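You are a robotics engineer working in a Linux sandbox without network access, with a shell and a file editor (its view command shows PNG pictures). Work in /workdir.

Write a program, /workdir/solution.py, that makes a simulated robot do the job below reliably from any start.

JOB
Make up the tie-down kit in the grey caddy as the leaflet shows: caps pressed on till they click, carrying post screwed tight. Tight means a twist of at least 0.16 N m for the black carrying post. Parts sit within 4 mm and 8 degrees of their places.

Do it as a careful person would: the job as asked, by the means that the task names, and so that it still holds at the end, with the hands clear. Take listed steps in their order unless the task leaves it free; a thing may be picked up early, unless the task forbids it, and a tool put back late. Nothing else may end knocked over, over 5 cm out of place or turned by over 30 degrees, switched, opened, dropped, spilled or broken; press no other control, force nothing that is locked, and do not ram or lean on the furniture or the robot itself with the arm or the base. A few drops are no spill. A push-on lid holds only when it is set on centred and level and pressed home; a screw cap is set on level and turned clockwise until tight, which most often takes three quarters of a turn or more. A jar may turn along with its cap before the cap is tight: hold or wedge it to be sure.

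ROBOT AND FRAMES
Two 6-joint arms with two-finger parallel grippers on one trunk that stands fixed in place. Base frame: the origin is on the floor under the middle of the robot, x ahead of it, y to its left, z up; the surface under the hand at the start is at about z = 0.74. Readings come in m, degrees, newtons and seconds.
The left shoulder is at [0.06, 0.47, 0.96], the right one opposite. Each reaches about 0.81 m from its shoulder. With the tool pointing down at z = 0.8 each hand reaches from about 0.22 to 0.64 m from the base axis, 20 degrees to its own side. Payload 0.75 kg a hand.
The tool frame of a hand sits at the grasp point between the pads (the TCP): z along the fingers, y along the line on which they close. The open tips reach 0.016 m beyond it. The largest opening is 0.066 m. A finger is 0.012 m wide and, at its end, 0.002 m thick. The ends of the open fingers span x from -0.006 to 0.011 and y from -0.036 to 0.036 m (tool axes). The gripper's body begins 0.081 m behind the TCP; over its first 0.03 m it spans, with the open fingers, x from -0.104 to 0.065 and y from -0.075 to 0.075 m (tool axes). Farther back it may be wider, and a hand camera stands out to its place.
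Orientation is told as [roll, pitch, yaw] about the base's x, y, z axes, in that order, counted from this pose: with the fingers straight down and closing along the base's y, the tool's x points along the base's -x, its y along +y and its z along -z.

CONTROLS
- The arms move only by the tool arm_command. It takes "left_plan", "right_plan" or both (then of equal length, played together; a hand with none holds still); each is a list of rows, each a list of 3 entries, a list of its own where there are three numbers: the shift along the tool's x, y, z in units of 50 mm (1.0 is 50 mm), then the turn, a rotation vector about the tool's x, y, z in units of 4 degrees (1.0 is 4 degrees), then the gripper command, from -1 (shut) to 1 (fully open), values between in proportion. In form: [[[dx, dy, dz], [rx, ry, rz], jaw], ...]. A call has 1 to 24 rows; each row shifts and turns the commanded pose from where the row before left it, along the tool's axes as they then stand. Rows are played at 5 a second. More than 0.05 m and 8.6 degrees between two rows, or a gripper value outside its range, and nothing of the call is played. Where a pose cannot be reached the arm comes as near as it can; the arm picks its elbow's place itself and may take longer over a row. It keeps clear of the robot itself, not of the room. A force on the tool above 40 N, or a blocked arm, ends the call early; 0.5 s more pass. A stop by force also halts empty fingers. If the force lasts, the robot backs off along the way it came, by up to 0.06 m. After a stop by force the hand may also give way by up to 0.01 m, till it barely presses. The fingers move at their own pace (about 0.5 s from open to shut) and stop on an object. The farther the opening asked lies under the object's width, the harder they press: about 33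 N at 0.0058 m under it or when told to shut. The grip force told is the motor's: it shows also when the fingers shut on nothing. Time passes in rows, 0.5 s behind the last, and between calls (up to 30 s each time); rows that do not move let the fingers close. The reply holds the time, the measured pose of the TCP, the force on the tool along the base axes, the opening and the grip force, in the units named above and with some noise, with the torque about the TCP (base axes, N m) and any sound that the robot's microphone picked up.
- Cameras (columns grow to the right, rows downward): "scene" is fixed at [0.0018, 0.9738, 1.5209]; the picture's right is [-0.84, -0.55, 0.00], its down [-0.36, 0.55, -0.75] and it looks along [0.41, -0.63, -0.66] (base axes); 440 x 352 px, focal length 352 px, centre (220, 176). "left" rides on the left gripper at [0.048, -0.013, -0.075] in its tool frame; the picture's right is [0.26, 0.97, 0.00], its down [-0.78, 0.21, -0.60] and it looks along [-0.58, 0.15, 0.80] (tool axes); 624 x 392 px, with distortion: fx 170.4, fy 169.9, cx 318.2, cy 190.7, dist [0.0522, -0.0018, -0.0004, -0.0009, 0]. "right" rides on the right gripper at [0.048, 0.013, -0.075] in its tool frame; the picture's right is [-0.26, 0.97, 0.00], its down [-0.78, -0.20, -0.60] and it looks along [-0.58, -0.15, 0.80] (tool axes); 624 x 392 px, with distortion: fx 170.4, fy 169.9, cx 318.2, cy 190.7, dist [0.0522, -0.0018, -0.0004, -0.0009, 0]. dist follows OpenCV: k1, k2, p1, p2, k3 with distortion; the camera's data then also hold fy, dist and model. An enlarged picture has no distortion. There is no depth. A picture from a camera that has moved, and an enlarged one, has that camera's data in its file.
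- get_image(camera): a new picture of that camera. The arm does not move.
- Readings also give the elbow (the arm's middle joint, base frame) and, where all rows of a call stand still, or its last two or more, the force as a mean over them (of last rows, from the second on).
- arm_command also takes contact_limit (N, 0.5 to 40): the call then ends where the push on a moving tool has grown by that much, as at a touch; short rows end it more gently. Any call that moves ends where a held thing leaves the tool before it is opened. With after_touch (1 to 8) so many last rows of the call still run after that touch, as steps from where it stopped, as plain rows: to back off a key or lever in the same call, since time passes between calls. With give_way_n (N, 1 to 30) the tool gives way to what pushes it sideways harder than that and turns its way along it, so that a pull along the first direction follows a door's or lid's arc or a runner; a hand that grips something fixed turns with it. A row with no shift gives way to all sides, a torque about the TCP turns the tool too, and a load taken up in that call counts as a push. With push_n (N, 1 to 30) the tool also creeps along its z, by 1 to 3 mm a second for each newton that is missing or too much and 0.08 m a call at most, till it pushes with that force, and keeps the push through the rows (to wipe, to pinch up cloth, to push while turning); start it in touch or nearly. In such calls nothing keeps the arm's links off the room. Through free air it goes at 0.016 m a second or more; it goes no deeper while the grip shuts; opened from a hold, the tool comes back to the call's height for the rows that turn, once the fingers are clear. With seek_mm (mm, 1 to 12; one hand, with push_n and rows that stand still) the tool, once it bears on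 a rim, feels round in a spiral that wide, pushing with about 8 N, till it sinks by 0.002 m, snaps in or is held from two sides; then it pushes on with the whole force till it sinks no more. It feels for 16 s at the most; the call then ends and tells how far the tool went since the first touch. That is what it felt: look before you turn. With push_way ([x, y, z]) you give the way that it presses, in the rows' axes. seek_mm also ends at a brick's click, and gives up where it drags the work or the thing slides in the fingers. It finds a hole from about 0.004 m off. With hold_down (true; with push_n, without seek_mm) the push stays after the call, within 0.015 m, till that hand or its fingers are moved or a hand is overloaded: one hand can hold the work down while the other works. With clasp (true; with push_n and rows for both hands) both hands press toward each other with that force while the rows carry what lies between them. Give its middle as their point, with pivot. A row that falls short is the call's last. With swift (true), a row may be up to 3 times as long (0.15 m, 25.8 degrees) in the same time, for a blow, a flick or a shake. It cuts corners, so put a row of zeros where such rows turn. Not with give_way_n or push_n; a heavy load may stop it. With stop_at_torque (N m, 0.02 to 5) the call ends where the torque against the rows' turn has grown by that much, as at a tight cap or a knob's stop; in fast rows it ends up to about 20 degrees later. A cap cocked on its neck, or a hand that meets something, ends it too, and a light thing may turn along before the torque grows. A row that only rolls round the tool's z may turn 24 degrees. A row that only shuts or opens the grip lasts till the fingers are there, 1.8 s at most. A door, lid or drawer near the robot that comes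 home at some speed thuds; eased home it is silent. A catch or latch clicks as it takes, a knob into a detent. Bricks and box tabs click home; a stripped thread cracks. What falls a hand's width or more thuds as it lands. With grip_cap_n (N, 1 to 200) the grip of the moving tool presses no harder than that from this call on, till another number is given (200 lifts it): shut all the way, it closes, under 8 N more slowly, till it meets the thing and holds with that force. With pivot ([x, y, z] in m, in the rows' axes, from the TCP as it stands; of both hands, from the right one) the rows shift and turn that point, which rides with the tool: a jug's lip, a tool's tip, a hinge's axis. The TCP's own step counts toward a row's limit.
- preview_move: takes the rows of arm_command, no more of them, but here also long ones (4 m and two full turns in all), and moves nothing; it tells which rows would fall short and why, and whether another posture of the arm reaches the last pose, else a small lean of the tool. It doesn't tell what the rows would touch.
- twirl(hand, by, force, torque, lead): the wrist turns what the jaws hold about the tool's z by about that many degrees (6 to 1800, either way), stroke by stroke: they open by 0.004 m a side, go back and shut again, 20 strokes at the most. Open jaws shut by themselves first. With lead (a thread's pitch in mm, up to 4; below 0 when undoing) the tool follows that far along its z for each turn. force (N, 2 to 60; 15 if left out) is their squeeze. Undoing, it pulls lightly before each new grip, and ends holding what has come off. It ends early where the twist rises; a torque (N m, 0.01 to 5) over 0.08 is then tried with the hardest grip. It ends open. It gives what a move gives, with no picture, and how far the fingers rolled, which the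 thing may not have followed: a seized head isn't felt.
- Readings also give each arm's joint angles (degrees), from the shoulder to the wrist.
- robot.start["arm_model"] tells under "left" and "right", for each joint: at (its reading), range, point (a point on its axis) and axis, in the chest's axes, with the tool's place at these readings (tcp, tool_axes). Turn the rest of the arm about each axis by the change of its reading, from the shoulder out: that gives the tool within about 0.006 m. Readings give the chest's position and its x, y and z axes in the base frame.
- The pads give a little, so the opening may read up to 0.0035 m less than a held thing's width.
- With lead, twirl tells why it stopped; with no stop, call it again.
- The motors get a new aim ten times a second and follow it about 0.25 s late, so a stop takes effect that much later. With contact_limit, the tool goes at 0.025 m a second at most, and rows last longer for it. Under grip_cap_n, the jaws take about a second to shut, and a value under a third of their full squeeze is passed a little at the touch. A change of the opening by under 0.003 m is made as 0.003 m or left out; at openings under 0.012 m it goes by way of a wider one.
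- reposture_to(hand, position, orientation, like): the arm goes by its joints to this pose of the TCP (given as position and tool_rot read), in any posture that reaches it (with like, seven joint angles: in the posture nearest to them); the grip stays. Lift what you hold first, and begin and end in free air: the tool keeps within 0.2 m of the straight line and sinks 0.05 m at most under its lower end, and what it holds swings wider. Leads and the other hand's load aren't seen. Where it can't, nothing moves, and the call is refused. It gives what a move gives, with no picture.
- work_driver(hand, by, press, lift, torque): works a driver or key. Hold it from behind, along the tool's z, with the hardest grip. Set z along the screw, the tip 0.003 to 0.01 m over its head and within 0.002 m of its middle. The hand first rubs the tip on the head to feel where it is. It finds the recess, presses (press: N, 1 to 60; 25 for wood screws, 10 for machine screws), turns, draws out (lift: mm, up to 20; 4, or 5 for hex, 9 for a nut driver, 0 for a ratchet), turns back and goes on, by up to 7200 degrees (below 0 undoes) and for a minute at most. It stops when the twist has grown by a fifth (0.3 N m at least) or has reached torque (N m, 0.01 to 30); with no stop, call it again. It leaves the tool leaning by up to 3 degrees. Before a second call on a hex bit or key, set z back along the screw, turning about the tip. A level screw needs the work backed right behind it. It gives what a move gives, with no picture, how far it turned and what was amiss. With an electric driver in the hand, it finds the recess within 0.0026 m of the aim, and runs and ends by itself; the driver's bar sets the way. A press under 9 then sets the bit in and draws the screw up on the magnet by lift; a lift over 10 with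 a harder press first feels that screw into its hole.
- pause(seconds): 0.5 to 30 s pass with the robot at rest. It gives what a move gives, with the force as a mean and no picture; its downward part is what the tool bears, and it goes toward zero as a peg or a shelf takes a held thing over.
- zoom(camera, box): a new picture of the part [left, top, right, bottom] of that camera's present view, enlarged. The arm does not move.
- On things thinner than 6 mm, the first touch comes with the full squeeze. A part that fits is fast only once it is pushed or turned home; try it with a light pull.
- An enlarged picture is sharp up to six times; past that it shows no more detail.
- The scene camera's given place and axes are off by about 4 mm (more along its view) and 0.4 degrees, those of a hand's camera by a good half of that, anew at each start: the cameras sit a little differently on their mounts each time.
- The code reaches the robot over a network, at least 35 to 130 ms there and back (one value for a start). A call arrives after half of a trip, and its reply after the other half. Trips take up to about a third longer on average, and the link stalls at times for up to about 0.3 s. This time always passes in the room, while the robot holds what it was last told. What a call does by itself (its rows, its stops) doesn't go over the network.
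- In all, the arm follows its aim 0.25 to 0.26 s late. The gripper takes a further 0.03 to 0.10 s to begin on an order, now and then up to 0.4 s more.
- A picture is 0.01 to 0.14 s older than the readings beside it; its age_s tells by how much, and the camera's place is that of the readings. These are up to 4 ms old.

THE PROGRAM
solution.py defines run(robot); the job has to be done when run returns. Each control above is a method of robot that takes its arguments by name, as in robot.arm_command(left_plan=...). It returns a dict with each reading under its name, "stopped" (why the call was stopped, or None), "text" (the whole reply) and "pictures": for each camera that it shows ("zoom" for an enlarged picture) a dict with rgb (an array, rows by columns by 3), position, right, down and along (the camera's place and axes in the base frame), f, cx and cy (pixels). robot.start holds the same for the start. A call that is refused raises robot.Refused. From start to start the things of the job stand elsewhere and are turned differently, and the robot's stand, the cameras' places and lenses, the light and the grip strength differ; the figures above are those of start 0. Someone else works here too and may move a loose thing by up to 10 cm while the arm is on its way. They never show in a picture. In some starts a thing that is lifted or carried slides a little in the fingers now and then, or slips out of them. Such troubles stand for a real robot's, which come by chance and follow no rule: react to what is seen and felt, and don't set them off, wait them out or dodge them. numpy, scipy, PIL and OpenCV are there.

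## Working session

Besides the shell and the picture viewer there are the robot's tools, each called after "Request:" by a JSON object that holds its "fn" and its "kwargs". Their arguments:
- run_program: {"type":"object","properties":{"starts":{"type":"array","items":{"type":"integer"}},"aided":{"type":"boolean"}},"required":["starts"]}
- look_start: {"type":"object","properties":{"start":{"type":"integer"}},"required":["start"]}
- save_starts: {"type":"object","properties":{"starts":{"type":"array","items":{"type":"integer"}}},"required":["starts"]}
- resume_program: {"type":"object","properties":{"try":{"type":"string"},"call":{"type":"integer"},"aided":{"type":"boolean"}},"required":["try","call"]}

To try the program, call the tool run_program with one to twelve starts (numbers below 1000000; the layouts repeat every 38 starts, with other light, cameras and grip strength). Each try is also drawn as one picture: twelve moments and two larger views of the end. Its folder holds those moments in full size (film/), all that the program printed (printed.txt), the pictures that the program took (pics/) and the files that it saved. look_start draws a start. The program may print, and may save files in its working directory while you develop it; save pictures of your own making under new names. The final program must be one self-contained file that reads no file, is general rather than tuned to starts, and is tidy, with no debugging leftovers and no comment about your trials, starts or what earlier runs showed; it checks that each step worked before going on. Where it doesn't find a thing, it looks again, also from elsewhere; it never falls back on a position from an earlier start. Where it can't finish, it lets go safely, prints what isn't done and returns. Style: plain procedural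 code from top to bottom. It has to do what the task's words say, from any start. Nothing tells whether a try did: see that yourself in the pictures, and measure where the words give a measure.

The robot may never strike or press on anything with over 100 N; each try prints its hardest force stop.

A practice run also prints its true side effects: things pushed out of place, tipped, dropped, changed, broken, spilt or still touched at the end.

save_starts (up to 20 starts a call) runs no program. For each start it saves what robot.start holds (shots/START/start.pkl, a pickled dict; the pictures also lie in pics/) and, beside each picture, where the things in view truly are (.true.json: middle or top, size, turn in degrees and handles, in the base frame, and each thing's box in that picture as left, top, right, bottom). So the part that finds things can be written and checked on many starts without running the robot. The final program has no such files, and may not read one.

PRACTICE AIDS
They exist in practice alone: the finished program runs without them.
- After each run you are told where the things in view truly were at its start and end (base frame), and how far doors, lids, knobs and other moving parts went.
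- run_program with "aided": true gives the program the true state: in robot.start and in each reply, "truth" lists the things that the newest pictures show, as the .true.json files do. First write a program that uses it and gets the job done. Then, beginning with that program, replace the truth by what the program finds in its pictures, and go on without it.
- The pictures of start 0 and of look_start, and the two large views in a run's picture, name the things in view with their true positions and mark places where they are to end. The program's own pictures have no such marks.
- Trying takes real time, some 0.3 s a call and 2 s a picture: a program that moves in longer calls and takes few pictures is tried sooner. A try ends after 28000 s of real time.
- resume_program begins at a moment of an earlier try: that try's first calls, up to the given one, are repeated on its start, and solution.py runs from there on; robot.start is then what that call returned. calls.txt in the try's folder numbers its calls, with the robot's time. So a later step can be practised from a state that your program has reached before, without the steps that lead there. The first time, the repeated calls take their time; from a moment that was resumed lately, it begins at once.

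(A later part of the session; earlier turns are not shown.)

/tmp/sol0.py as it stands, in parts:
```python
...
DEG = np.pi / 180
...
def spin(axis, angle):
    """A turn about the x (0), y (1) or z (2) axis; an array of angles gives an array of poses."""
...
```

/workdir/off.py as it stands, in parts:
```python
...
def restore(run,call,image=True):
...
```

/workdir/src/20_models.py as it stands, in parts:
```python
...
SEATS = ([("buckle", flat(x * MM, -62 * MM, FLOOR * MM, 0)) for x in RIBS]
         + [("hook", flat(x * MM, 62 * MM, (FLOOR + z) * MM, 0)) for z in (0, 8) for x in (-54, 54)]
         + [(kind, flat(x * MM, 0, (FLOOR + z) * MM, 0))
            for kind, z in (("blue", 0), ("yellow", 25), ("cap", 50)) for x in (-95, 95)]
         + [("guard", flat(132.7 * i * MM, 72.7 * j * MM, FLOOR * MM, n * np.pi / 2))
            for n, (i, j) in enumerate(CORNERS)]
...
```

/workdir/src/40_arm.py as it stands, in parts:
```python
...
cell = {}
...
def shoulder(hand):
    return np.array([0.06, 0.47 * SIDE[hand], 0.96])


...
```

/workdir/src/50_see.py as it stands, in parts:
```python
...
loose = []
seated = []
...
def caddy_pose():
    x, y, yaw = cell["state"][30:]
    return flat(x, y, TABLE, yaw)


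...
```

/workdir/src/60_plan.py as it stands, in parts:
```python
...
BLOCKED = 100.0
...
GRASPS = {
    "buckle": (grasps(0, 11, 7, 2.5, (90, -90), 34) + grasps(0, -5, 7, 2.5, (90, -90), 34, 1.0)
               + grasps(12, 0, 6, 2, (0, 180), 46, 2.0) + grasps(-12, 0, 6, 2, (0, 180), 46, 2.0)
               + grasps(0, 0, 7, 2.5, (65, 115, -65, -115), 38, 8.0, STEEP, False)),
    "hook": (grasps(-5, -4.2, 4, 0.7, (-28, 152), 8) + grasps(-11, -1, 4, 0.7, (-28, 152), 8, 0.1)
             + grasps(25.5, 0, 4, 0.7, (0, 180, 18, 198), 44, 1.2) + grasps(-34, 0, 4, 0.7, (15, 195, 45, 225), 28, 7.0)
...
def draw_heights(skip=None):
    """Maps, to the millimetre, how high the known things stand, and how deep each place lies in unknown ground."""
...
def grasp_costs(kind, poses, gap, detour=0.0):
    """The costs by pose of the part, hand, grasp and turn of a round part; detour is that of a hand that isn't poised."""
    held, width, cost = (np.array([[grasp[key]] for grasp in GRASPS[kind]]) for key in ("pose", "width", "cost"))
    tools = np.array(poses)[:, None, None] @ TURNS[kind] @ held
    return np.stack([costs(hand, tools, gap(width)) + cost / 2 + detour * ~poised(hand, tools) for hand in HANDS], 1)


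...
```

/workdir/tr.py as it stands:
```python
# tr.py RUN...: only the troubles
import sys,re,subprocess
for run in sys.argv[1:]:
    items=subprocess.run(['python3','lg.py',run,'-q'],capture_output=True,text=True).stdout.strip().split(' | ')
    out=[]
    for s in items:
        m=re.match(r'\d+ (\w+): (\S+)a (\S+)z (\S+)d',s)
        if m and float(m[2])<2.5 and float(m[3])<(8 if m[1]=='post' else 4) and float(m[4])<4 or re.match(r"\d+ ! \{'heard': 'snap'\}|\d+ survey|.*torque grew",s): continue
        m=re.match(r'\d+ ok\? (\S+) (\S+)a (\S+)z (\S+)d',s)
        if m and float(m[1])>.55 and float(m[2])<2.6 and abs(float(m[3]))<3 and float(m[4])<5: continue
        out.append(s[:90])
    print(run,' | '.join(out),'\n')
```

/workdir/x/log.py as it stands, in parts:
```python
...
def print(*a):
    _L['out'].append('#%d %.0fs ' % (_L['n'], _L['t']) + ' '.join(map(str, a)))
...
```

```bash
cd /workdir; python3 tr.py 028_start97 028_start104 028_start106 028_start107 028_start108 028_start109 | cut -c1-2000; python3 tr.py 028_start103 | cut -c1-1500
```

```text
028_start97 268 buckle can't be brought to its seat as it is held | 310 buckle: 5.2a 0.2z 5.6d | 634 ok? 0.93 0.2a 3.4z 0.3d | 677 ok? 0.93 0.4a 3.4z 0.7d | 733 guard: 9.0a 12z 15d | 795 guard: 2.0a 17z 1.0d | 807 guard: 4.3a 16z 1.4d | 818 guard: 2.5a 3.3z 0.3d | 931 The kit is made up. 

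028_start104 141 buckle: 6.4a 17z 1.4d | 154 buckle: 1.0a 4.9z 0.3d | 206 ok? 0.78 2.0a -3.7z 4.6d | 206 buckle doesn't sit on its seat | 227 ok? 0.67 3.0a -2.3z 2.3d | 229 ok? 0.70 3.0a -2.6z 2.6d | 278 ok? 0.77 2.6a -4.0z 3.9d | 278 buckle doesn't sit on its seat | 517 blue: 2.6a 1.8z 0.1d | 631 ok? 0.89 0.3a 3.0z 0.1d | 675 ok? 0.82 0.7a 3.5z 0.5d | 740 guard: 0.3a 5.7z 1.0d | 900 The kit is made up. 

028_start106 148 buckle: 1.0a 3.6z 4.1d | 251 buckle can't be brought to its seat as it is held | 325 hook isn't where it was | 666 ok? 0.96 0.5a -3.4z 1.1d | 851 The kit is made up. 

028_start107 120 ! {'stopped in row 4 (left hand)': 'the held thing left the tool | 121 left arm was stopped in row 4 (left hand): the held thing left the tool | 136 stray? buckle 0.76 [356 -84 747 ] lean 1 out [] | 162 buckle: 2.1a 4.3z 0.6d | 212 buckle: 1.0a 7.1z 0.9d | 221 buckle: 1.5a 6.6z 1.4d | 233 buckle: 1.1a 6.8z 1.2d | 245 buckle: 0.3a 6.8z 1.0d | 257 buckle: 3.8a 17z 1.9d | 267 buckle: 4.9a 17z 1.0d | 268 buckle didn't go onto its seat | 359 buckle: 0.8a 6.2z 1.1d | 406 buckle: 1.2a 6.2z 0.6d | 518 grip missed the hook | 533 stray? hook 0.72 [550 -311 743] lean 1 out [([554, -0.311 744], -69, 0)] | 545 grip missed the hook | 560 stray? hook 0.72 [550 -311 743] lean 1 out [([554, -0.311 744], -69, 0)] | 594 ! {'stopped in row 4 (left hand)': 'the held thing left the tool | 595 left arm was stopped in row 4 (left hand): the held thing left the tool | 610 stray? hook 0.71 [237 9.4 743] lean 1 out [([243 012 744], -160, 0)] | 621 ! {'stopped in row 8 (left hand)': 'the held thing left the tool | 622 left arm was stopped in row 8 (left hand): the held thing left the tool | 637 stray? hook 0.85 [273 42 753] lean 15 out [([278 043 758], -140, 20)] | 641 ok? 0.85 1.4a -7.2z 1.5d | 646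 grip missed the hook | 661 stray? hook 0.82 [272 41 753] lean 15 out [([278 043 758], -140, 20)] | 728 hook: 2.0a 7.1z 0.3d | 790 blue: 3.9a 2.1z 0.0d | 794 ok? 0.66 2.6a 2.3z 0.4d | 975 guard: 0.9a 4.0z 0.7d | 1009 guard isn't where it was | 1048 ok? 0.45 0.9a -2.5z 1.6d | 1048 no way to take the post to its place | 1194 The kit is made up. 

028_start108 298 hook isn't where it was | 313 stray? hook 0.83 [266 -61 743] lean 1 out [([265, -0.061 744], 119, 0)] | 404 hook: 7.9a 6.7z 11d | 407 hook can't be brought to its seat as it is held | 579 ok? 0.96 0.2a 3.5z 0.5d | 614 ok? 0.92 0.1a 3.1z 0.2d | 710 ok? 0.89 0.6a -3.0z 0.5d | 741 post isn't where it was | 829 post isn't where it was | 849 post isn't where it was | 931 stray? post 0.59 [395 8.9 758] lean 90 out [] | 931 stray? post 0.53 [394 4.4 758] lean 90 out [] | 942 post isn't where it was | 1024 stray? post 0.54 [403 14 780] lean 60 out [] | 1024 stray? post 0.54 [396 5.9 758] lean 90 out [] | 1034 grip missed the post | 1049 stray? post 0.77 [397 8.5 758] lean 90 out [] | 1117 stray? post 0.47 [397 9.1 758] lean 90 out [] | 1117 stray? post 0.52 [403 16 780] lean 60 out [] | 1128 grip missed the post | 1143 stray? post 0.76 [398 6.7 758] lean 90 out [] | 1211 stray? post 0.58 [396 8.3 758] lean 90 out [] | 1332 The kit is made up. 

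028_start109 134 buckle: 0.3a 1.3z 4.2d | 208 buckle: 1.0a 0.8z 5.1d | 395 ! {'stopped in row 6 (right hand)': 'the held thing left the tool | 396 right arm was stopped in row 6 (right hand): the held thing left the tool | 411 stray? hook 0.58 [530 -46 753 ] lean 1 out [([534, -0.044 744], -152, 0)] | 421 ! {'stopped in row 8 (right hand)': 'the held thing left the tool | 422 right arm was stopped in row 8 (right hand): the held thing left the tool | 437 stray? hook 0.58 [456 -14 757] lean 1 out [([462, -0.009 744], -162, 0)] | 672 guard: 4.5a 19z 1.9d | 675 guard can't be brought to its seat as it is held | 745 guard: 5.3a -0.7z 2.9d | 752 guard: 4.6a -0.6z 2.2d | 764 guard: 11a 19z 2.2d | 775 guard: 5.3a -0.7z 2.9d | 788 guard: 3.1a 13z 2.6d | 796 guard: 3.3a 3.6z 0.2d | 800 ok? 0.77 3.5a -0.9z 0.8d | 978 The kit is made up. 

028_start103 155 ok? 0.87 2.9a -0.8z 0.2d | 185 buckle isn't where it was | 247 buckle: 2.9a 13z 0.9d | 260 ok? 0.86 2.8a -0.6z 0.5d | 359 stray? buckle 0.53 [226 -17 755] lean 1 out [] | 364 buckle isn't where it was | 452 buckle isn't where it was | 536 no buckle is in sight | 619 no buckle is in sight | 702 no buckle is in sight | 785 no buckle is in sight | 868 no buckle is in sight | 951 no buckle is in sight | 1034 no buckle is in sight | 1117 no buckle is in sight | 1200 no buckle is in sight | 1283 no buckle is in sight | 1285 Not done: buckle, hook, hook, hook, hook, blue, blue, yellow, yellow, cap, cap, guard 
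```

```bash
cd /workdir; cat > t55.py <<'E'
# finish cost by distance from the shoulder and yaw
exec(open('off.py').read())
np.set_printoptions(precision=1,suppress=True,linewidth=200)
restore('028_start93',690,False); loose.clear(); cell['bare'][:]=True
for kind,n in (('buckle',0),('buckle',3),('hook',6),('hook',7),('blue',8),('yellow',10),('cap',12),('guard',14),('guard',15),('guard',16),('guard',17),('post',18)):
    seated[:]=SEATS[:n]; seat=SEATS[n][1]; out=[]
    for r in (.55,.58,.61,.63,.65,.67,.69):
        cs=[]
        for yaw in (-100,-90,-80,80,90,100,180,0):
            P=shoulder('left')[:2]+r*np.array([np.cos(-40*DEG),np.sin(-40*DEG)])
            c=P-(spin(2,yaw*DEG)@seat)[:2,3]; cell['state'][30:]=*c,yaw*DEG; draw_heights()
            f=grasp_costs(kind,[caddy_pose()@seat],easy_gap)[0].min(-1); f[:,[not g['final'] for g in GRASPS[kind]]]=BLOCKED
            cs.append(min(f[0].min(),99))
        out.append('%.2f: %.1f/%.0f'%(r,np.median(cs),max(cs)))
    print(kind,n,' | '.join(out))
E
(ulimit -v 3000000; timeout 550 python3 t55.py)
```

```text
buckle 0 0.55: 0.1/0 | 0.58: 0.2/0 | 0.61: 0.6/1 | 0.63: 1.0/1 | 0.65: 1.8/2 | 0.67: 2.9/4 | 0.69: 51.2/99
buckle 3 0.55: 0.1/0 | 0.58: 0.2/0 | 0.61: 0.6/1 | 0.63: 1.0/1 | 0.65: 1.8/2 | 0.67: 2.9/4 | 0.69: 51.2/99
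hook 6 0.55: 0.1/0 | 0.58: 0.4/1 | 0.61: 0.9/1 | 0.63: 1.3/2 | 0.65: 1.6/2 | 0.67: 2.1/4 | 0.69: 3.1/6
hook 7 0.55: 0.1/0 | 0.58: 0.4/1 | 0.61: 0.9/1 | 0.63: 1.4/2 | 0.65: 1.6/2 | 0.67: 2.1/3 | 0.69: 2.8/6
blue 8 0.55: 0.1/0 | 0.58: 0.1/0 | 0.61: 0.4/0 | 0.63: 0.5/1 | 0.65: 0.8/1 | 0.67: 1.1/1 | 0.69: 1.6/2
yellow 10 0.55: 0.0/0 | 0.58: 0.1/0 | 0.61: 0.3/0 | 0.63: 0.4/0 | 0.65: 0.7/1 | 0.67: 0.9/1 | 0.69: 1.4/1
cap 12 0.55: 0.0/0 | 0.58: 0.1/0 | 0.61: 0.2/0 | 0.63: 0.4/0 | 0.65: 0.6/1 | 0.67: 0.8/1 | 0.69: 1.2/1
guard 14 0.55: 0.1/0 | 0.58: 0.3/0 | 0.61: 0.5/1 | 0.63: 0.7/1 | 0.65: 1.0/2 | 0.67: 1.6/2 | 0.69: 2.3/4
guard 15 0.55: 0.1/0 | 0.58: 0.3/0 | 0.61: 0.5/1 | 0.63: 0.7/1 | 0.65: 1.0/2 | 0.67: 1.6/2 | 0.69: 2.4/4
guard 16 0.55: 0.1/0 | 0.58: 0.3/0 | 0.61: 0.5/1 | 0.63: 0.7/1 | 0.65: 1.0/2 | 0.67: 1.6/2 | 0.69: 2.3/5
guard 17 0.55: 0.1/0 | 0.58: 0.3/0 | 0.61: 0.5/1 | 0.63: 0.7/1 | 0.65: 1.0/2 | 0.67: 1.6/2 | 0.69: 2.4/4
post 18 0.55: 0.0/0 | 0.58: 0.5/1 | 0.61: 99.0/99 | 0.63: 99.0/99 | 0.65: 99.0/99 | 0.67: 99.0/99 | 0.69: 99.0/99
```

```bash
cd /workdir; sed -n '/^#2[4-6][0-9]/p' runs/028_start97/out.txt | cut -c1-170 | tail -7; echo; sed -n '/^#2[2-5][0-9]/p' runs/028_start106/out.txt | cut -c1-170 | tail -7; echo; sed -n '/^#19[0-9]/,/^#26[0-9]/p' runs/028_start107/out.txt | cut -c1-170 | head -12; grep -m1 survey runs/028_start80/out.txt | cut -c1-600;  grep -m1 survey runs/028_start103/out.txt | cut -c1-600
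```

```text
#251 387s buckle: 0.6 mm aside, -1.8 mm above, 0.9 degrees off its seat
#255 392s    let go: found 0.86 1.2 mm aside, -1.3 mm above, 1.5 degrees
#255 392s   plan buckle [ 626.2 -224.6  747. ]  cost 4.2 right w34 tilt 20 stop [296.  64.]
#259 402s   plan buckle [ 623.6 -222.3  747. ]  cost 4.5 right w46 tilt 20 stop None
#263 410s   plan buckle [ 624.5 -223.2  747. ]  cost 4.2 right w46 tilt 20 stop None
#268 419s the buckle can't be brought to its seat as it is held

#224 355s   plan buckle [335.1   5.4 747. ]  cost 0.1 left w34 tilt 1 stop None
#238 374s buckle: 0.1 mm aside, 0.5 mm above, 0.3 degrees off its seat
#242 379s    let go: found 0.78 0.9 mm aside, -1.1 mm above, 0.6 degrees
#242 379s   plan buckle [243.8 -27.5 747. ]  cost 4.1 left w46 tilt 20 stop None
#246 388s   plan buckle [243.6 -28.6 747. ]  cost 4.2 left w46 tilt 20 stop None
#251 398s the buckle can't be brought to its seat as it is held

#190 313s   plan buckle [236.   8. 747.]  cost 0.2 left w34 tilt 10 stop None
#197 329s   plan buckle [233.3   4.9 747. ]  cost 0.2 left w34 tilt 10 stop None
#212 349s    held moved [ 1.1 -1.2 -6.1  0.6 -0.8 -0.2] [0.69, 0.59, 0.97, 0.75, 0.7, 0.93]
#212 349s buckle: 1.0 mm aside, 7.1 mm above, 0.9 degrees off its seat
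#221 358s buckle: 1.5 mm aside, 6.6 mm above, 1.4 degrees off its seat
#233 370s buckle: 1.1 mm aside, 6.8 mm above, 1.2 degrees off its seat
#245 382s buckle: 0.3 mm aside, 6.8 mm above, 1.0 degrees off its seat
#257 394s buckle: 3.8 mm aside, 17.6 mm above, 1.9 degrees off its seat
#267 403s buckle: 4.9 mm aside, 17.2 mm above, 1.0 degrees off its seat
#108 120s survey [417.3 152.5 -89.7] blue(526,375|0.75) blue(486,530|0.74) buckle(307,-392|0.93) buckle(385,-95|0.79) buckle(257,75|0.78) buckle(555,-310|0.71) cap(422,363|0.80) cap(550,605|0.80) guard(410,693|0.73) guard(378,578|0.66) guard(285,569|0.39) hook(530,-179|0.89) hook(394,-241|0.87) hook(573,-27|0.86) hook(268,-268|0.85) post(287,-128|0.71) yellow(334,439|0.80) yellow(653,405|0.74)
#109 120s survey [412.3  98.2 -88.7] blue(316,593|0.78) blue(495,361|0.75) buckle(352,-272|0.85) buckle(358,-122|0.79) buckle(559,-400|0.71) buckle(218,-85|0.70) cap(629,416|0.86) cap(417,541|0.86) guard(432,466|0.77) guard(366,438|0.69) guard(219,600|0.61) guard(265,373|0.61) hook(435,-257|0.91) hook(527,-180|0.83) hook(428,-138|0.82) hook(532,-291|0.77) post(264,-14|0.63) yellow(356,349|0.76) yellow(245,255|0.73)
```

```bash
cd /workdir && ls && wc -l src/*.py && cat src/10_geom.py src/20_models.py
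```

```text
G.json
acc.py
acc2.py
an_err.py
an_err2.py
ba.pkl
ba2.py
ba_caddy.py
ba_parts.py
bfit.pkl
bk.pkl
build.py
cl.py
cr.py
dev.py
dir.pkl
drops.py
dump.py
e7
e8
e9
ed.py
err.pkl
exlib.py
keep.pkl
keepfit.pkl
kin.py
lag3.py
lag4.py
lagfit.py
lay.py
lay2.py
lg.py
lg.sh
mkb.py
mkb2.py
mks.py
mont.py
mv.py
mv2.py
off.py
pics
plot.py
pr.py
runs
seat.pkl
shots
solution.py
src
src_bak1
src_bak2
src_bak3
src_bak4
src_bak5
st.py
start0
stiff.py
t1.py
t10.py
t11.py
t12.py
t13.py
t14.py
t15.py
t16.py
t17.py
t18.py
t19.py
t2.py
t20.py
t21.py
t22.py
t23.py
t24.py
t25.py
t26.py
t27.py
t28.py
t29.py
t3.py
t30.py
t31.py
t32.py
t33.py
t34.py
t35.py
t36.py
t37.py
t38.py
t39.py
t4.py
t40.py
t41.py
t42.py
t43.py
t44.py
t45.py
t46.py
t47.py
t48.py
t49.py
t5.py
t50.py
t51.py
t52.py
t53.py
t54.py
t55.py
t6.py
t7.py
t8.py
t9.py
t_b.py
t_g.py
t_h.py
t_post.py
t_reach.py
tile.py
tr.py
v
vf.py
vis0.py
vl.py
x
   93 src/10_geom.py
  132 src/20_models.py
  165 src/30_vision.py
  199 src/40_arm.py
  510 src/50_see.py
  258 src/60_plan.py
  184 src/70_do.py
  141 src/75_take.py
  212 src/80_put.py
  135 src/90_run.py
 2029 total
"""Make up the tie-down kit in the grey caddy, in the order of the leaflet.

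Lengths are metres and angles radians; a pose is a 4 x 4 matrix. The hand
cameras are matched against edge models of the caddy and of the parts. That
corrects the arms' readings, and it shows where a held part is over its seat.
"""
from contextlib import suppress
from functools import cache

import cv2
import numpy as np
from scipy.spatial.transform import Rotation

MM = 0.001
DEG = np.pi / 180
TABLE = 0.74
OPEN = 0.066
HANDS = ("left", "right")
SIDE = {"left": 1, "right": -1}
inv = np.linalg.inv
norm = np.linalg.norm


# ---------------------------------------------------------------- poses

def shift(x, y, z):
    T = np.eye(4)
    T[:3, 3] = x, y, z
    return T


def spin(axis, angle):
    """A turn about the x (0), y (1) or z (2) axis; an array of angles gives an array of poses."""
    T = np.tile(np.eye(4), np.shape(angle) + (1, 1))
    i, j = (axis + 1) % 3, (axis + 2) % 3
    T[..., i, i] = T[..., j, j] = np.cos(angle)
    T[..., j, i] = np.sin(angle)
    T[..., i, j] = -np.sin(angle)
    return T


def flat(x, y, z, yaw):
    return shift(x, y, z) @ spin(2, yaw)


def raised(T, height):
    return shift(0, 0, height) @ T


def nudge(d):
    """The pose of a shift and a rotation vector."""
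    T = shift(*d[:3])
    T[:3, :3] = cv2.Rodrigues(np.array(d[3:], float))[0]
    return T


def offset(A, B):
    """The shift and the rotation vector that lead from pose A to pose B, in A's axes."""
    D = inv(A) @ B
    return np.r_[D[:3, 3], Rotation.from_matrix(D[:3, :3]).as_rotvec()]


def adjoint(T):
    """Carries a small motion given in the frame T over into the frame that T is given in."""
    A = np.zeros((6, 6))
    A[:3, :3] = A[3:, 3:] = T[:3, :3]
    A[:3, 3:] = np.cross(T[:3, 3], T[:3, :3].T).T
    return A


def apply(T, points):
    return points @ T[:3, :3].T + T[:3, 3]


def placed(poses, points):
    return points @ np.swapaxes(poses[..., :3, :3], -1, -2) + poses[..., None, :3, 3]


def apart(A, B):
    return norm(A[:2, 3] - B[:2, 3])


def wrap(angle):
    return (angle + np.pi) % (2 * np.pi) - np.pi


def spread(mm, degrees):
    """Six standard deviations, of a shift and of a turn."""
    return np.r_[np.ones(3) * mm * MM, np.ones(3) * degrees * DEG]


DOWN = spin(1, np.pi)

# ---------------------------------------------------------------- shapes (drawn in mm)

def ring(x, y, z, r, n=32, phase=0.0):
    a = np.arange(n) * 2 * np.pi / n + phase
    return np.stack([x + r * np.cos(a), y + r * np.sin(a), np.full(n, z)], 1) * MM


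def rect(x, y, z, half_x, half_y):
    return np.array([[x + i * half_x, y + j * half_y, z] for i, j in ((-1, -1), (1, -1), (1, 1), (-1, 1))]) * MM


def prism(top, foot=0.0):
    return np.vstack([top, top * [1, 1, 0] + [0, 0, foot * MM]])


def lathe(profile, n=40, phase=0.0):
    return np.vstack([ring(0, 0, z, r, n, phase) for z, r in profile])


def marks(step, on_top=(), round_side=(), strokes=()):
    """Points on edges, their directions and the way they face; the pattern's own tone lies to their left.

    Loops are closed and face up or outward; a stroke is given by its two ends and the way it faces.
    """
    strokes = [np.array(stroke) * MM for stroke in strokes]
    for n, loop in enumerate([*on_top, *round_side]):
        strokes += [(a, b, [0, 0, 1] if n < len(on_top) else (a + b) * [1, 1, 0]) for a, b in zip(loop, np.roll(loop, -1, 0))]
    found = []
    for a, b, facing in strokes:
        count = max(1, round(norm(b - a) / (step * MM)))
        found += [(a + (b - a) * (i + 0.5) / count, (b - a) / norm(b - a), facing / norm(facing)) for i in range(count)]
    return np.array(found).reshape(-1, 3, 3).transpose(1, 0, 2)


def hook_solids():
    """A wire that runs round the small eye, along the bar and round the big loop."""
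    eye = np.linspace(343 * DEG, np.pi / 2 - BAR_ANGLE, 14)
    loop = np.linspace(-np.pi / 2 - BAR_ANGLE, 117 * DEG, 16)
    around = np.arange(12) * np.pi / 6
    cuts = []
    for x, r, angles, sign in ((-34, 10, eye, 1), (25.5, 18, loop, -1)):
        for a in angles:
            reach = r + sign * 3.9 * np.cos(around)
            cuts.append(np.stack([x + reach * np.cos(a), reach * np.sin(a), 4 + 3.9 * np.sin(around)], 1) * MM)
    return [np.vstack(pair) for pair in zip(cuts, cuts[1:])]


def guard_strokes():
    """A guard's side looks dark only from well in front. Then its foot is the outline, else its top."""
    foot = np.array([(21, 21, 0), (-21, 21, 0), (-21, 17, 0), (17, 17, 0), (17, -21, 0), (21, -21, 0)])
    strokes = []
    for a, b in zip(foot, np.roll(foot, -1, 0)):
        outward = np.cross(b - a, [0, 0, 1]) / norm(b - a)
        strokes += [(a + [0, 0, 44.6], b + [0, 0, 44.6], [0, 0, 0.45] - outward), (a, b, outward - [0, 0, 0.06])]
    return strokes


def finger_solids(gap):
    """Both fingers in the tool frame: first the two tips, then their roots."""
    cuts = [(15.5, -1, 9, 0, 1.2), (-27, -15.8, 17.8, 4, 19.4), (-42, -22, 27, 5, 27), (-68, -17, 24, 5, 27)]
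    return [np.array([(x, side * (gap / MM / 2 + y), z) for z, x0, x1, y0, y1 in piece
                      for x in (x0, x1) for y in (y0, y1)]) * MM
            for piece in (cuts[:2], cuts[1:]) for side in (-1, 1)]


BAR_ANGLE = np.arcsin(28 / 59.5)
FLOOR = 8
CORNERS = ((1, 1), (-1, 1), (-1, -1), (1, -1))
RIBS = (-78, -26, 26, 78)
POST_LENGTH = 102
RIM = 25.4
RIBS_AND_PEGS = ([rect(x, -47, 22, 10.6, 1.2) for x in RIBS]
                 + [ring(x - 33.9, 62, 28, 4.6, 12) for x in (-54, 54)]
                 + [ring(x + 25.5, 62, 27.4, 12.4, 24) for x in (-54, 54)])
CADDY_TOPS = (RIBS_AND_PEGS + [rect(136 * i, 76 * j, 22.5, 12.6, 12.6) for i, j in CORNERS]
              + [ring(x, 0, 69.2, 3.7, 12) for x in (-95, 95)] + [ring(0, 0, 12, 17.8), ring(0, 0, 24.4, 3, 8)])
SPINDLES = [ring(x, 0, 59, 5.7, 12) for x in (-95, 95)]
CADDY_WALLS = [rect(158 * i, 0, RIM, 2, 100) for i in (-1, 1)] + [rect(0, 98 * j, RIM, 160, 2) for j in (-1, 1)]
GUARD_TOPS = rect(0, 18.7, 45, 20.5, 1.8), rect(18.7, 0, 45, 1.8, 20.5)
COIL = [lathe([(0, 26.6), (0.5, 27), (24.3, 27), (24.8, 26.6)])]
SOLIDS = {
    "caddy": [prism(top) for top in CADDY_TOPS + SPINDLES + CADDY_WALLS + [rect(0, 0, FLOOR, 160, 100)]],
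    "fittings": [prism(top, FLOOR) for top in CADDY_TOPS + SPINDLES],
    "buckle": [prism(rect(0, 0, 14, 17, 23))],
    "buckle top": [prism(rect(x, 0, 13.9, 1.8, 22.8), 13) for x in (-15.1, 15.1)]
    + [prism(rect(0, 20.4, 6.5, 13.5, 2.1), 6), prism(rect(0, -4.9, 12.5, 13.5, 15.5), 7), prism(rect(0, -19, 3, 13.5, 2.5), 2.5)],
    "lever": [prism(rect(0, -4.9, 12.5, 12.3, 15.5), 5)],
    "hook": hook_solids(),
    "blue": COIL,
    "yellow": COIL,
    "cap": [lathe([(0, 15), (14.5, 15)])],
    "guard": [np.vstack([prism(rect(0, 19, 44.3, 21, 2)), GUARD_TOPS[0]]), np.vstack([prism(rect(19, 0, 44.3, 2, 21)), GUARD_TOPS[1]])],
    "guard top": [prism(top, 44.6) for top in GUARD_TOPS],
    "post": [lathe([(0, 17.6), (5.2, 17.6)]), lathe([(5, 8.2), (75, 8)], 20), lathe([(75, 8), (81.5, 12.3)], 20),
             lathe([(81, 15), (83, 19.8), (98, 19.8), (POST_LENGTH, 15.8)], 8, np.pi / 8)],
}

POINTS = {kind: np.vstack(solids) for kind, solids in SOLIDS.items()}
MIDDLES = {kind: (points.min(0) + points.max(0)) / 2 for kind, points in POINTS.items()}

# What is matched against pictures: the outline of some solids, and marked edges.
PATTERNS = {kind: (solids, marks(1)) for kind, solids in SOLIDS.items()}
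PATTERNS["caddy"] = [], marks(3.5, CADDY_TOPS + [rect(0, 0, RIM, 160.2, 100.2), rect(0, 0, RIM, 155.9, 95.9)[::-1]])
PATTERNS["buckle"] = [], marks(1.5, [rect(x, 0, 13.7, 1.7, 22.8) for x in (-15.1, 15.1)] + [rect(0, 20.4, 6.5, 12, 2.1)])
PATTERNS["lever"] = [], marks(0.7, strokes=[
    ((13, -19, 13.7), (13, 1, 13.7), (0, 0, 1)), ((-13, 1, 13.7), (-13, -19, 13.7), (0, 0, 1)),
    ((10, 10.4, 12.5), (-10, 10.4, 12.5), (0, -1, 0.4)), ((-10, -20.3, 5.5), (10, -20.3, 5.5), (0, -1, 0.3)),
    ((-10, -20, 12.5), (10, -20, 12.5), (0, 1, 0.2)), ((10, 10.4, 5.5), (-10, 10.4, 5.5), (0, 1, 0.1))])
PATTERNS["guard"] = [], marks(0.6, strokes=guard_strokes())
PATTERNS["finger"] = finger_solids(OPEN)[:2], marks(1)
PATTERNS["blue"] = PATTERNS["yellow"] = COIL, marks(
    1.2, [ring(0, 0, 25, 9.1, 64)[::-1]], [ring(0, 0, 17.2, 27.2, 64)[::-1], ring(0, 0, 9.8, 27.2, 64)])
CADDY_POINTS = PATTERNS["caddy"][1][0]

# How each kind may lie on the table (the first is the way it goes in), and the turns that leave it the same.
LYING_POST = shift(-POST_LENGTH / 2 * MM, 0, 18 * MM) @ spin(1, np.pi / 2)
RESTS = {kind: [np.eye(4)] for kind in SOLIDS}
RESTS["post"].append(LYING_POST)
ROUND = ("blue", "yellow", "cap")
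PLAIN = ("buckle", "guard", "post")
FLIPS = {kind: shift(0, 0, 2 * MIDDLES[kind][2]) @ spin(1, np.pi) for kind in ("buckle", "hook", "cap")}
TIPPING = {"buckle": 55, "hook": 65, "blue": 48, "yellow": 48, "cap": 45, "guard": 14, "post": 12}

# The leaflet's steps: each part and its place in the caddy's frame.
SEATS = ([("buckle", flat(x * MM, -62 * MM, FLOOR * MM, 0)) for x in RIBS]
         + [("hook", flat(x * MM, 62 * MM, (FLOOR + z) * MM, 0)) for z in (0, 8) for x in (-54, 54)]
         + [(kind, flat(x * MM, 0, (FLOOR + z) * MM, 0))
            for kind, z in (("blue", 0), ("yellow", 25), ("cap", 50)) for x in (-95, 95)]
         + [("guard", flat(132.7 * i * MM, 72.7 * j * MM, FLOOR * MM, n * np.pi / 2))
            for n, (i, j) in enumerate(CORNERS)]
         + [("post", flat(0, 0, 14.5 * MM, 0))])
```

```bash
cd /workdir && cat src/30_vision.py src/40_arm.py
```

```text
# ---------------------------------------------------------------- fitting a shape to a picture

def pixels(pic, X):
    """Where points given in the camera's frame show in the picture."""
    return X[..., :2] / np.maximum(X[..., 2:], 0.002) * pic["f"] + [pic["cx"] - 0.5, pic["cy"] - 0.5]


def sample(image, u):
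    """The image's values at an array of places."""
    places = u.reshape(-1, u.shape[-2], 2).astype(np.float32)
    values = cv2.remap(image, places[..., 0], places[..., 1], cv2.INTER_LINEAR, borderMode=cv2.BORDER_REPLICATE)
    return values.reshape(u.shape[:-1] + image.shape[2:])


def tone(pic, kind, rgb):
    """A number for each colour of a picture that is higher on a thing of this kind than around it, by about 1."""
    r, g, b = np.moveaxis(np.log(rgb + 12), -1, 0)
    if kind in ("caddy", "buckle"):
        return (r + g + b) * 2.0
    if kind in ("hook", "cap"):
        return (r - g) * 2.5
    if kind == "lever":
        return -np.minimum(g, np.log(0.9 * arms[pic["hand"]]["mat"][1] + 12)) * 2.0
    if kind in ("guard top", "buckle top"):
        return (r - g) * 4.0
    if kind == "guard":
        return (r - g) * 12.0 - g * 3.0
    if kind == "blue":
        return (b - r) * 3.0
    if kind == "yellow":
        return (r - b) * 2.0
    return -g * 2.5


def blank(pic):
    return np.zeros(pic["rgb"].shape[:2], np.uint8)


def paint(pic, mask, solids, T):
    """Adds the shadow that solids at the pose T (camera frame) throw in the picture to a mask."""
    for solid in solids:
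        X = apply(T, solid)
        if X[:, 2].max() > 0.01:
            hull = cv2.convexHull(np.clip(pixels(pic, X), -8000, 8000).astype(np.float32))
            cv2.fillConvexPoly(mask, np.round(hull * 8).astype(np.int32), 1, shift=3)
    return mask


def grown(mask, by):
    return cv2.dilate(mask, cv2.getStructuringElement(cv2.MORPH_ELLIPSE, (2 * by + 1, 2 * by + 1)))


def outline(pic, solids, T, step):
    """Points on the outline of the solids as the camera sees them, and their outward normals."""
    points, normals, hulls = [], [], []
    for solid in solids:
        X = apply(T, solid)
        u = pixels(pic, X)
        a = cv2.convexHull(u.astype(np.float32), returnPoints=False)[:, 0]
        b = np.roll(a, -1)
        length = norm(u[b] - u[a], axis=1) + 1e-9
        n = (u[b] - u[a])[:, ::-1] * [1, -1] / length[:, None]
        hulls.append((n, (n * u[a]).sum(1)))
        run = np.r_[0, np.cumsum(length)]
        at = np.arange(step / 2, min(run[-1], 4000), step)
        e = np.searchsorted(run, at) - 1
        t = (at - run[e]) / length[e]
        t = t * X[a[e], 2] / (t * X[a[e], 2] + (1 - t) * X[b[e], 2])
        points.append(solid[a[e]] + (solid[b[e]] - solid[a[e]]) * t[:, None])
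        normals.append(n[e])
    points, normals = np.vstack(points), np.vstack(normals)
    beside = pixels(pic, apply(T, points)) + 1.5 * normals
    free = np.all([(beside @ n.T - c).max(1) > 0 for n, c in hulls], 0)
    return points[free], normals[free]


def edges(pic, pattern, T, cover):
    """The edge points of a pattern that are in plain view: model points, pixels and normals."""
    solids, marked = pattern
    sight = inv(T)[:3, 3] - marked[0]
    points, ways, _ = marked[:, (sight * marked[2]).sum(1) > 0.2 * norm(sight, axis=1)]
    n = (pixels(pic, apply(T, points + ways * 1e-4)) - pixels(pic, apply(T, points)))[:, ::-1] * [-1, 1]
    n /= norm(n, axis=1)[:, None] + 1e-12
    if solids:
        points, n = map(np.vstack, zip((points, n), outline(pic, solids, T, 3.0)))
    u = pixels(pic, apply(T, points))
    rows, columns = cover.shape
    ok = (u > 3).all(1) & (u < [columns - 4, rows - 4]).all(1) & (apply(T, points)[:, 2] > 0.02)
    ok[ok] = cover[tuple(np.round(u[ok, ::-1]).astype(int).T)] == 0
    return points[ok], u[ok], n[ok]


def edge_peaks(pic, kind, u, n, reach):
    """Along each normal, the offsets that were tried and how much each looks like this kind's edge."""
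    s = np.arange(-reach - 2, reach + 2.01, 0.5)
    colour = sample(pic["smooth"], u[:, None] + n[:, None] * s[:, None])
    slope = norm(colour[:, 2:] - colour[:, :-2], axis=2)
    before, here, after = slope[:, 2:-4], slope[:, 3:-3], slope[:, 4:-2]
    level = tone(pic, kind, colour)
    contrast = np.clip(level[:, 1:-7] - level[:, 7:-1], 0, 1)
    peak = (here >= before) & (here > after) & (contrast > 0.2)
    between = 0.25 * (after - before) / np.maximum(2 * here - before - after, 1e-6)
    return s[4:-4] + np.clip(between, -0.25, 0.25), contrast * peak * np.minimum(here / 12, 1)


def fit(pic, kind, T, cover, sigma, reaches=(6, 4, 2.5, 2), frame=np.eye(4), pattern=None):
    """Refines a pose (camera frame) on the picture's edges.

    sigma says how far the pose may stray, along and about the axes of frame (model frame).
    Returns the pose, the share of the visible edge that was found, and the information matrix.
    """
    start, bias = T, 0.0
    prior = np.zeros((7, 7))
    prior[:6, :6] = adjoint(inv(frame)) / sigma[:, None]
    prior[6, 6] = 1 / 0.3
    for reach in reaches:
        points, u, n = edges(pic, pattern or PATTERNS[kind], T, cover)
        if len(points) < 15:
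            return T, 0.0, np.zeros((6, 6))
        s, strength = edge_peaks(pic, kind, u, n, reach)
        pull = 0.3 * min(1, np.sqrt(150 / len(points))) * 2 / max(reach, 2) / 0.3
        for width in reach * np.array([0.7, 0.5, 0.35, 0.3]):
            X = apply(T, points)
            miss = s - ((pixels(pic, X) - u) * n).sum(1)[:, None] - bias
            share = strength * np.exp(-0.5 * (miss / width) ** 2)
            weight = share.sum(1) / (share.sum(1) + 0.25) * strength.max(1)
            error = (share * miss).sum(1) / (share.sum(1) + 1e-9)
            g = np.c_[n, -(n * X[:, :2]).sum(1) / X[:, 2]] * (pic["f"] / X[:, 2:]) @ T[:3, :3]
            J = np.c_[g, np.cross(points, g), np.ones(len(g))]
            info = J.T @ (J * (weight * pull ** 2)[:, None])
            strayed = np.r_[offset(start, T), bias]
            d = np.linalg.solve(info + prior.T @ prior, J.T @ (error * weight) * pull ** 2 - prior.T @ prior @ strayed)
            T, bias = T @ nudge(d[:6]), bias + d[6]
    found = np.minimum(1, 2 * (strength * (np.abs(miss) < 1)).max(1)).mean()
    return T, found, info[:6, :6]


def grid(step, *spans):
    """Shifts on a grid; each span is a direction with the least and the most way along it."""
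    ways = np.meshgrid(*[np.arange(least, most + step / 2, step) for _, least, most in spans])
    return sum(way.reshape(-1, 1) * span[0] for way, span in zip(ways, spans))


def scan(pic, kind, poses, shifts, cover, blur):
    """Gives each pose the shift (camera frame) that lays its edges best on the picture's; returns them, the best first."""
    level = cv2.GaussianBlur(tone(pic, kind, pic["smooth"]), (0, 0), blur) * blur
    slopes = np.dstack(np.gradient(level)[::-1]) * (cover == 0)[..., None]
    slopes = cv2.copyMakeBorder(slopes.astype(np.float32), 1, 1, 1, 1, cv2.BORDER_CONSTANT)
    results = []
    for T in poses:
        points, _, n = edges(pic, PATTERNS[kind], T, blank(pic))
        some = slice(None, None, len(n) // 200 + 1)
        scores = np.zeros(1)
        if len(n):
            u = pixels(pic, apply(T, points[some]) + shifts[:, None])
            scores = np.clip(-(sample(slopes, u + 1) * n[some]).sum(2), -0.15, 0.22).sum(1) / (len(n[some]) + 10)
        results.append((scores.max(), shift(*shifts[scores.argmax()]) @ T))
    return [T for _, T in sorted(results, key=lambda result: -result[0])]


def rays(pic, u):
    """The lines of sight through pixels, in the camera's frame."""
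    xy = (u + 0.5 - [pic["cx"], pic["cy"]]) / pic["f"]
    return np.concatenate([xy, np.ones(xy.shape[:-1] + (1,))], -1)


# ---------------------------------------------------------------- the arms

UPPER_ARM, FOREARM, HAND = np.hypot(0.3, 0.05955), 0.3, 0.1997
CRANK = np.arctan2(0.05955, 0.3)
LIMITS = np.array([[-150, 150], [-60, 69.3], [26, 168], [-80, 80], [10, 123], [-172, 172]]) * DEG
LAG_GAIN = np.array([0.1, 0.3, 0.1, 0.1, 0.25, 0.1])

cell = {}
arms = {hand: {} for hand in HANDS}


class Trouble(Exception):
    """A step has failed; it may be tried again."""


def shoulder(hand):
    return np.array([0.06, 0.47 * SIDE[hand], 0.96])


def forward(hand, q):
    """The tool's pose, as the motors read it, for joint angles."""
    q = np.moveaxis(q, -1, 0)
    return (shift(*shoulder(hand)) @ spin(2, q[0]) @ spin(1, q[1] + CRANK) @ shift(0, 0, UPPER_ARM)
            @ spin(1, q[2] - CRANK) @ shift(0, 0, FOREARM) @ spin(2, q[3]) @ spin(1, q[4]) @ spin(2, q[5])
            @ shift(0, 0, HAND))


def backward(hand, T):
    """The joint angles for one or many poses; out of reach, the elbow comes out straight."""
    x, y, z = np.moveaxis(T[..., :3, 3] - HAND * T[..., :3, 2] - shoulder(hand), -1, 0)
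    waist, far, slope = np.arctan2(y, x), np.sqrt(x * x + y * y + z * z), np.arctan2(np.hypot(x, y), z)
    upper = slope - np.arccos(np.clip((UPPER_ARM ** 2 + far ** 2 - FOREARM ** 2) / (2 * UPPER_ARM * far), -1, 1))
    fore = slope + np.arccos(np.clip((FOREARM ** 2 + far ** 2 - UPPER_ARM ** 2) / (2 * FOREARM * far), -1, 1))
    M = spin(1, -fore) @ spin(2, -waist) @ T
    return np.stack([waist, upper - CRANK, fore - upper + CRANK, np.arctan2(M[..., 1, 2], M[..., 0, 2]),
                     np.arccos(np.clip(M[..., 2, 2], -1, 1)), np.arctan2(M[..., 2, 1], -M[..., 2, 0])], -1)


def true_tool(hand, q, errors=None):
    """Where the tool truly is. An arm's errors are a shift of its base, six joint offsets and a tool offset."""
    e = arms[hand]["errors"] if errors is None else errors
    return shift(*e[:3]) @ forward(hand, q + e[3:9]) @ nudge(e[9:])


def joints_for(hand, T):
    e = arms[hand]["errors"]
    return backward(hand, shift(*-e[:3]) @ T @ inv(nudge(e[9:]))) - e[3:9]


def tool(hand):
    return true_tool(hand, arms[hand]["q"])


def leeway(q):
    """The angle by which the joints keep within their limits."""
    return np.minimum(q - LIMITS[:, 0], LIMITS[:, 1] - q).min(-1)


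def within_limits(q):
    return np.clip(q, LIMITS[:, 0] - 0.6 * DEG, LIMITS[:, 1] + 0.6 * DEG)


def take_readings(reply):
    cell["heard"] += reply.get("heard", "")
    for hand in HANDS:
        if hand + "_position" in reply:
            T = shift(*reply[hand + "_position"])
            T[:3, :3] = Rotation.from_euler("xyz", reply[hand + "_tool_rot"], degrees=True).as_matrix()
            arms[hand].update(q=backward(hand, T @ DOWN), gap=reply[hand + "_finger_gap"],
                              borne=reply[hand + "_force"][2], twist=reply[hand + "_ft_torque"][2])
    return reply


def resync(hand, q=None):
    """Commands joint angles outright, by default those that the arm has, so that the command is known again."""
    q = arms[hand]["aim"] = arms[hand]["q"] if q is None else q
    T = forward(hand, q)
    like = np.insert(q * [-SIDE[hand], 1, 1, -SIDE[hand], 1, -SIDE[hand]], 2, 0) / DEG
    angles = Rotation.from_matrix((T @ DOWN)[:3, :3]).as_euler("xyz", degrees=True)
    with suppress(cell["robot"].Refused):
        take_readings(cell["robot"].reposture_to(hand=hand, position=list(T[:3, 3]), orientation=list(angles), like=list(like)))


def command(hand, aims, **options):
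    """Plays a list of commanded joint angles as rows. Returns why that was stopped, or None."""
    arm, rows = arms[hand], []
    jaw = float(np.clip(2 * arm["asked"] / OPEN - 1, -1, 1))
    for aim in aims:
        whole = offset(forward(hand, arm["aim"]), forward(hand, aim))
        pieces = int(max(norm(whole[:3]) / 0.048, norm(whole[3:]) / (8.3 * DEG))) + 1
        poses = forward(hand, np.linspace(arm["aim"], aim, pieces + 1))
        rows += [[list(step[:3] / 0.05), list(step[3:] / (4 * DEG)), jaw] for step in map(offset, poses, poses[1:])]
        arm["aim"] = aim
    for first in range(0, len(rows), 24):
        stopped = take_readings(cell["robot"].arm_command(**{hand + "_plan": rows[first:first + 24]}, **options))["stopped"]
        if stopped:
            resync(hand)
            return stopped
    return None


def lag(hand, q):
    """Reading minus command for joints that come to rest after a move backward (row 0) and forward (row 1)."""
    reach = norm(apply(forward(hand, q), np.array([0, 0, -0.1]))[:2] - shoulder(hand)[:2])
    usual = [[0.15, 0.3 + 4.9 * reach, 0.75, 0.1, 0.25, 0.2], [-0.15, 1.55 * reach - 0.45, -0.1, -0.05, -0.2, -0.2]]
    return np.array(usual) * DEG + arms[hand]["lag"]


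def follow(hand, path, gap=None, **options):
    """Leads the joints through a list of angles, with each command ahead by what friction and weight take off it.

    Only a stop that the options ask for may end it sooner without Trouble.
    """
    arm = arms[hand]
    arm["asked"] = arm["asked"] if gap is None else gap
    start = reached = arm["q"]
    aims, ways = [], np.zeros(6, int)
    for q in within_limits(np.array(path)):
        moving = np.abs(q - reached) > 0.06 * DEG
        ways = np.where(moving, q > reached, ways)
        reached = np.where(moving, q, reached)
        aims.append(np.where(reached != start, q - lag(hand, q)[ways, range(6)], arm["aim"]))
    stopped = command(hand, aims, **options)
    if stopped and (not options or "left the tool" in stopped):
        raise Trouble(f"the {hand} arm was {stopped}")
    if not options:
        surprise = arm["q"] - arm["aim"] - lag(hand, arm["q"])[ways, range(6)]
        arm["lag"][ways, range(6)] += LAG_GAIN * np.clip(surprise, -0.5 * DEG, 0.5 * DEG) * (reached != start)


def eased(length):
    """Fractions of a way that takes this many rows at full speed, with a soft start and a soft end."""
    n = int(length * 1.3) + 2
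    speed = np.minimum(1, np.minimum(np.arange(n) + 1, (n - np.arange(n) - 0.6) * 0.7) / 2)
    return np.cumsum(speed) / speed.sum()


def line(hand, A, B, step=0.03):
    """Joint angles along the straight way between two poses of the tool."""
    d = offset(A, B)
    fractions = eased(max(norm(d[:3]) / step, norm(d[3:]) / (7 * DEG)))
    return list(joints_for(hand, np.array([A @ nudge(d * t) for t in fractions])))


def sweep(hand, a, b):
    """Joint angles along the even way between two postures."""
    far = norm(forward(hand, a)[:3, 3] - forward(hand, b)[:3, 3])
    return [a + (b - a) * t for t in eased(max(far / 0.035, np.abs(b - a).max() / (7.5 * DEG)))]


def move(hand, goal, gap=None, step=0.03, **options):
    follow(hand, line(hand, tool(hand), goal, step), gap, **options)


def align(hand, goal, within):
    """Moves to a pose a little lower, and puts the tool right again while the readings show it too far aside."""
    move(hand, goal, step=0.008)
    for _ in range(2):
        if apart(tool(hand), goal) > within:
            move(hand, raised(goal, min(0, tool(hand)[2, 3] - goal[2, 3]) - 0.5 * MM))


def lower(hand, goal):
    """Goes straight down to a pose, or till something bears the tool."""
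    for stops in range(8):
        before = tool(hand)[2, 3] - goal[2, 3]
        move(hand, raised(goal, max(0, before - 0.02)), step=0.005, contact_limit=12)
        after = tool(hand)[2, 3] - goal[2, 3]
        if after < 1.5 * MM or stops and after > before - 2 * MM:
            break


def roll(hand, angle, pace):
    """Turns only the last joint, to this angle and by so much a row."""
    q = arms[hand]["q"]
    follow(hand, [np.r_[q[:5], a] for a in np.linspace(q[5], angle, int(abs(angle - q[5]) / pace) + 2)[1:]])


def wind(hand, rows, pace, **options):
    """Pushes lightly with the shut hand while it rolls clockwise by so much a row. Returns whether nothing stopped it."""
    plan = [[[0, 0, 0], [0, 0, pace / (4 * DEG)], -1]] * rows
    return not take_readings(cell["robot"].arm_command(**{hand + "_plan": plan}, push_n=8, **options))["stopped"]


def bear_down(hand, touch):
    """Presses down ever harder, till a snap is heard; each step also takes back what the joints have given sideways."""
    arm = arms[hand]
    for _ in range(30):
        if "snap" in cell["heard"] or arm["borne"] > 36 or tool(hand)[2, 3] < touch[2, 3] - 10 * MM:
            return
        goal = raised(touch, tool(hand)[2, 3] - touch[2, 3] - 1.2 * MM)
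        if command(hand, [arm["aim"] + 0.8 * (joints_for(hand, goal) - arm["q"])]):
            return


def stay(hand, rows=1, gap=None):
    """Lets the arm come to rest, or the fingers move."""
    follow(hand, [arms[hand]["q"]] * rows, gap)
```

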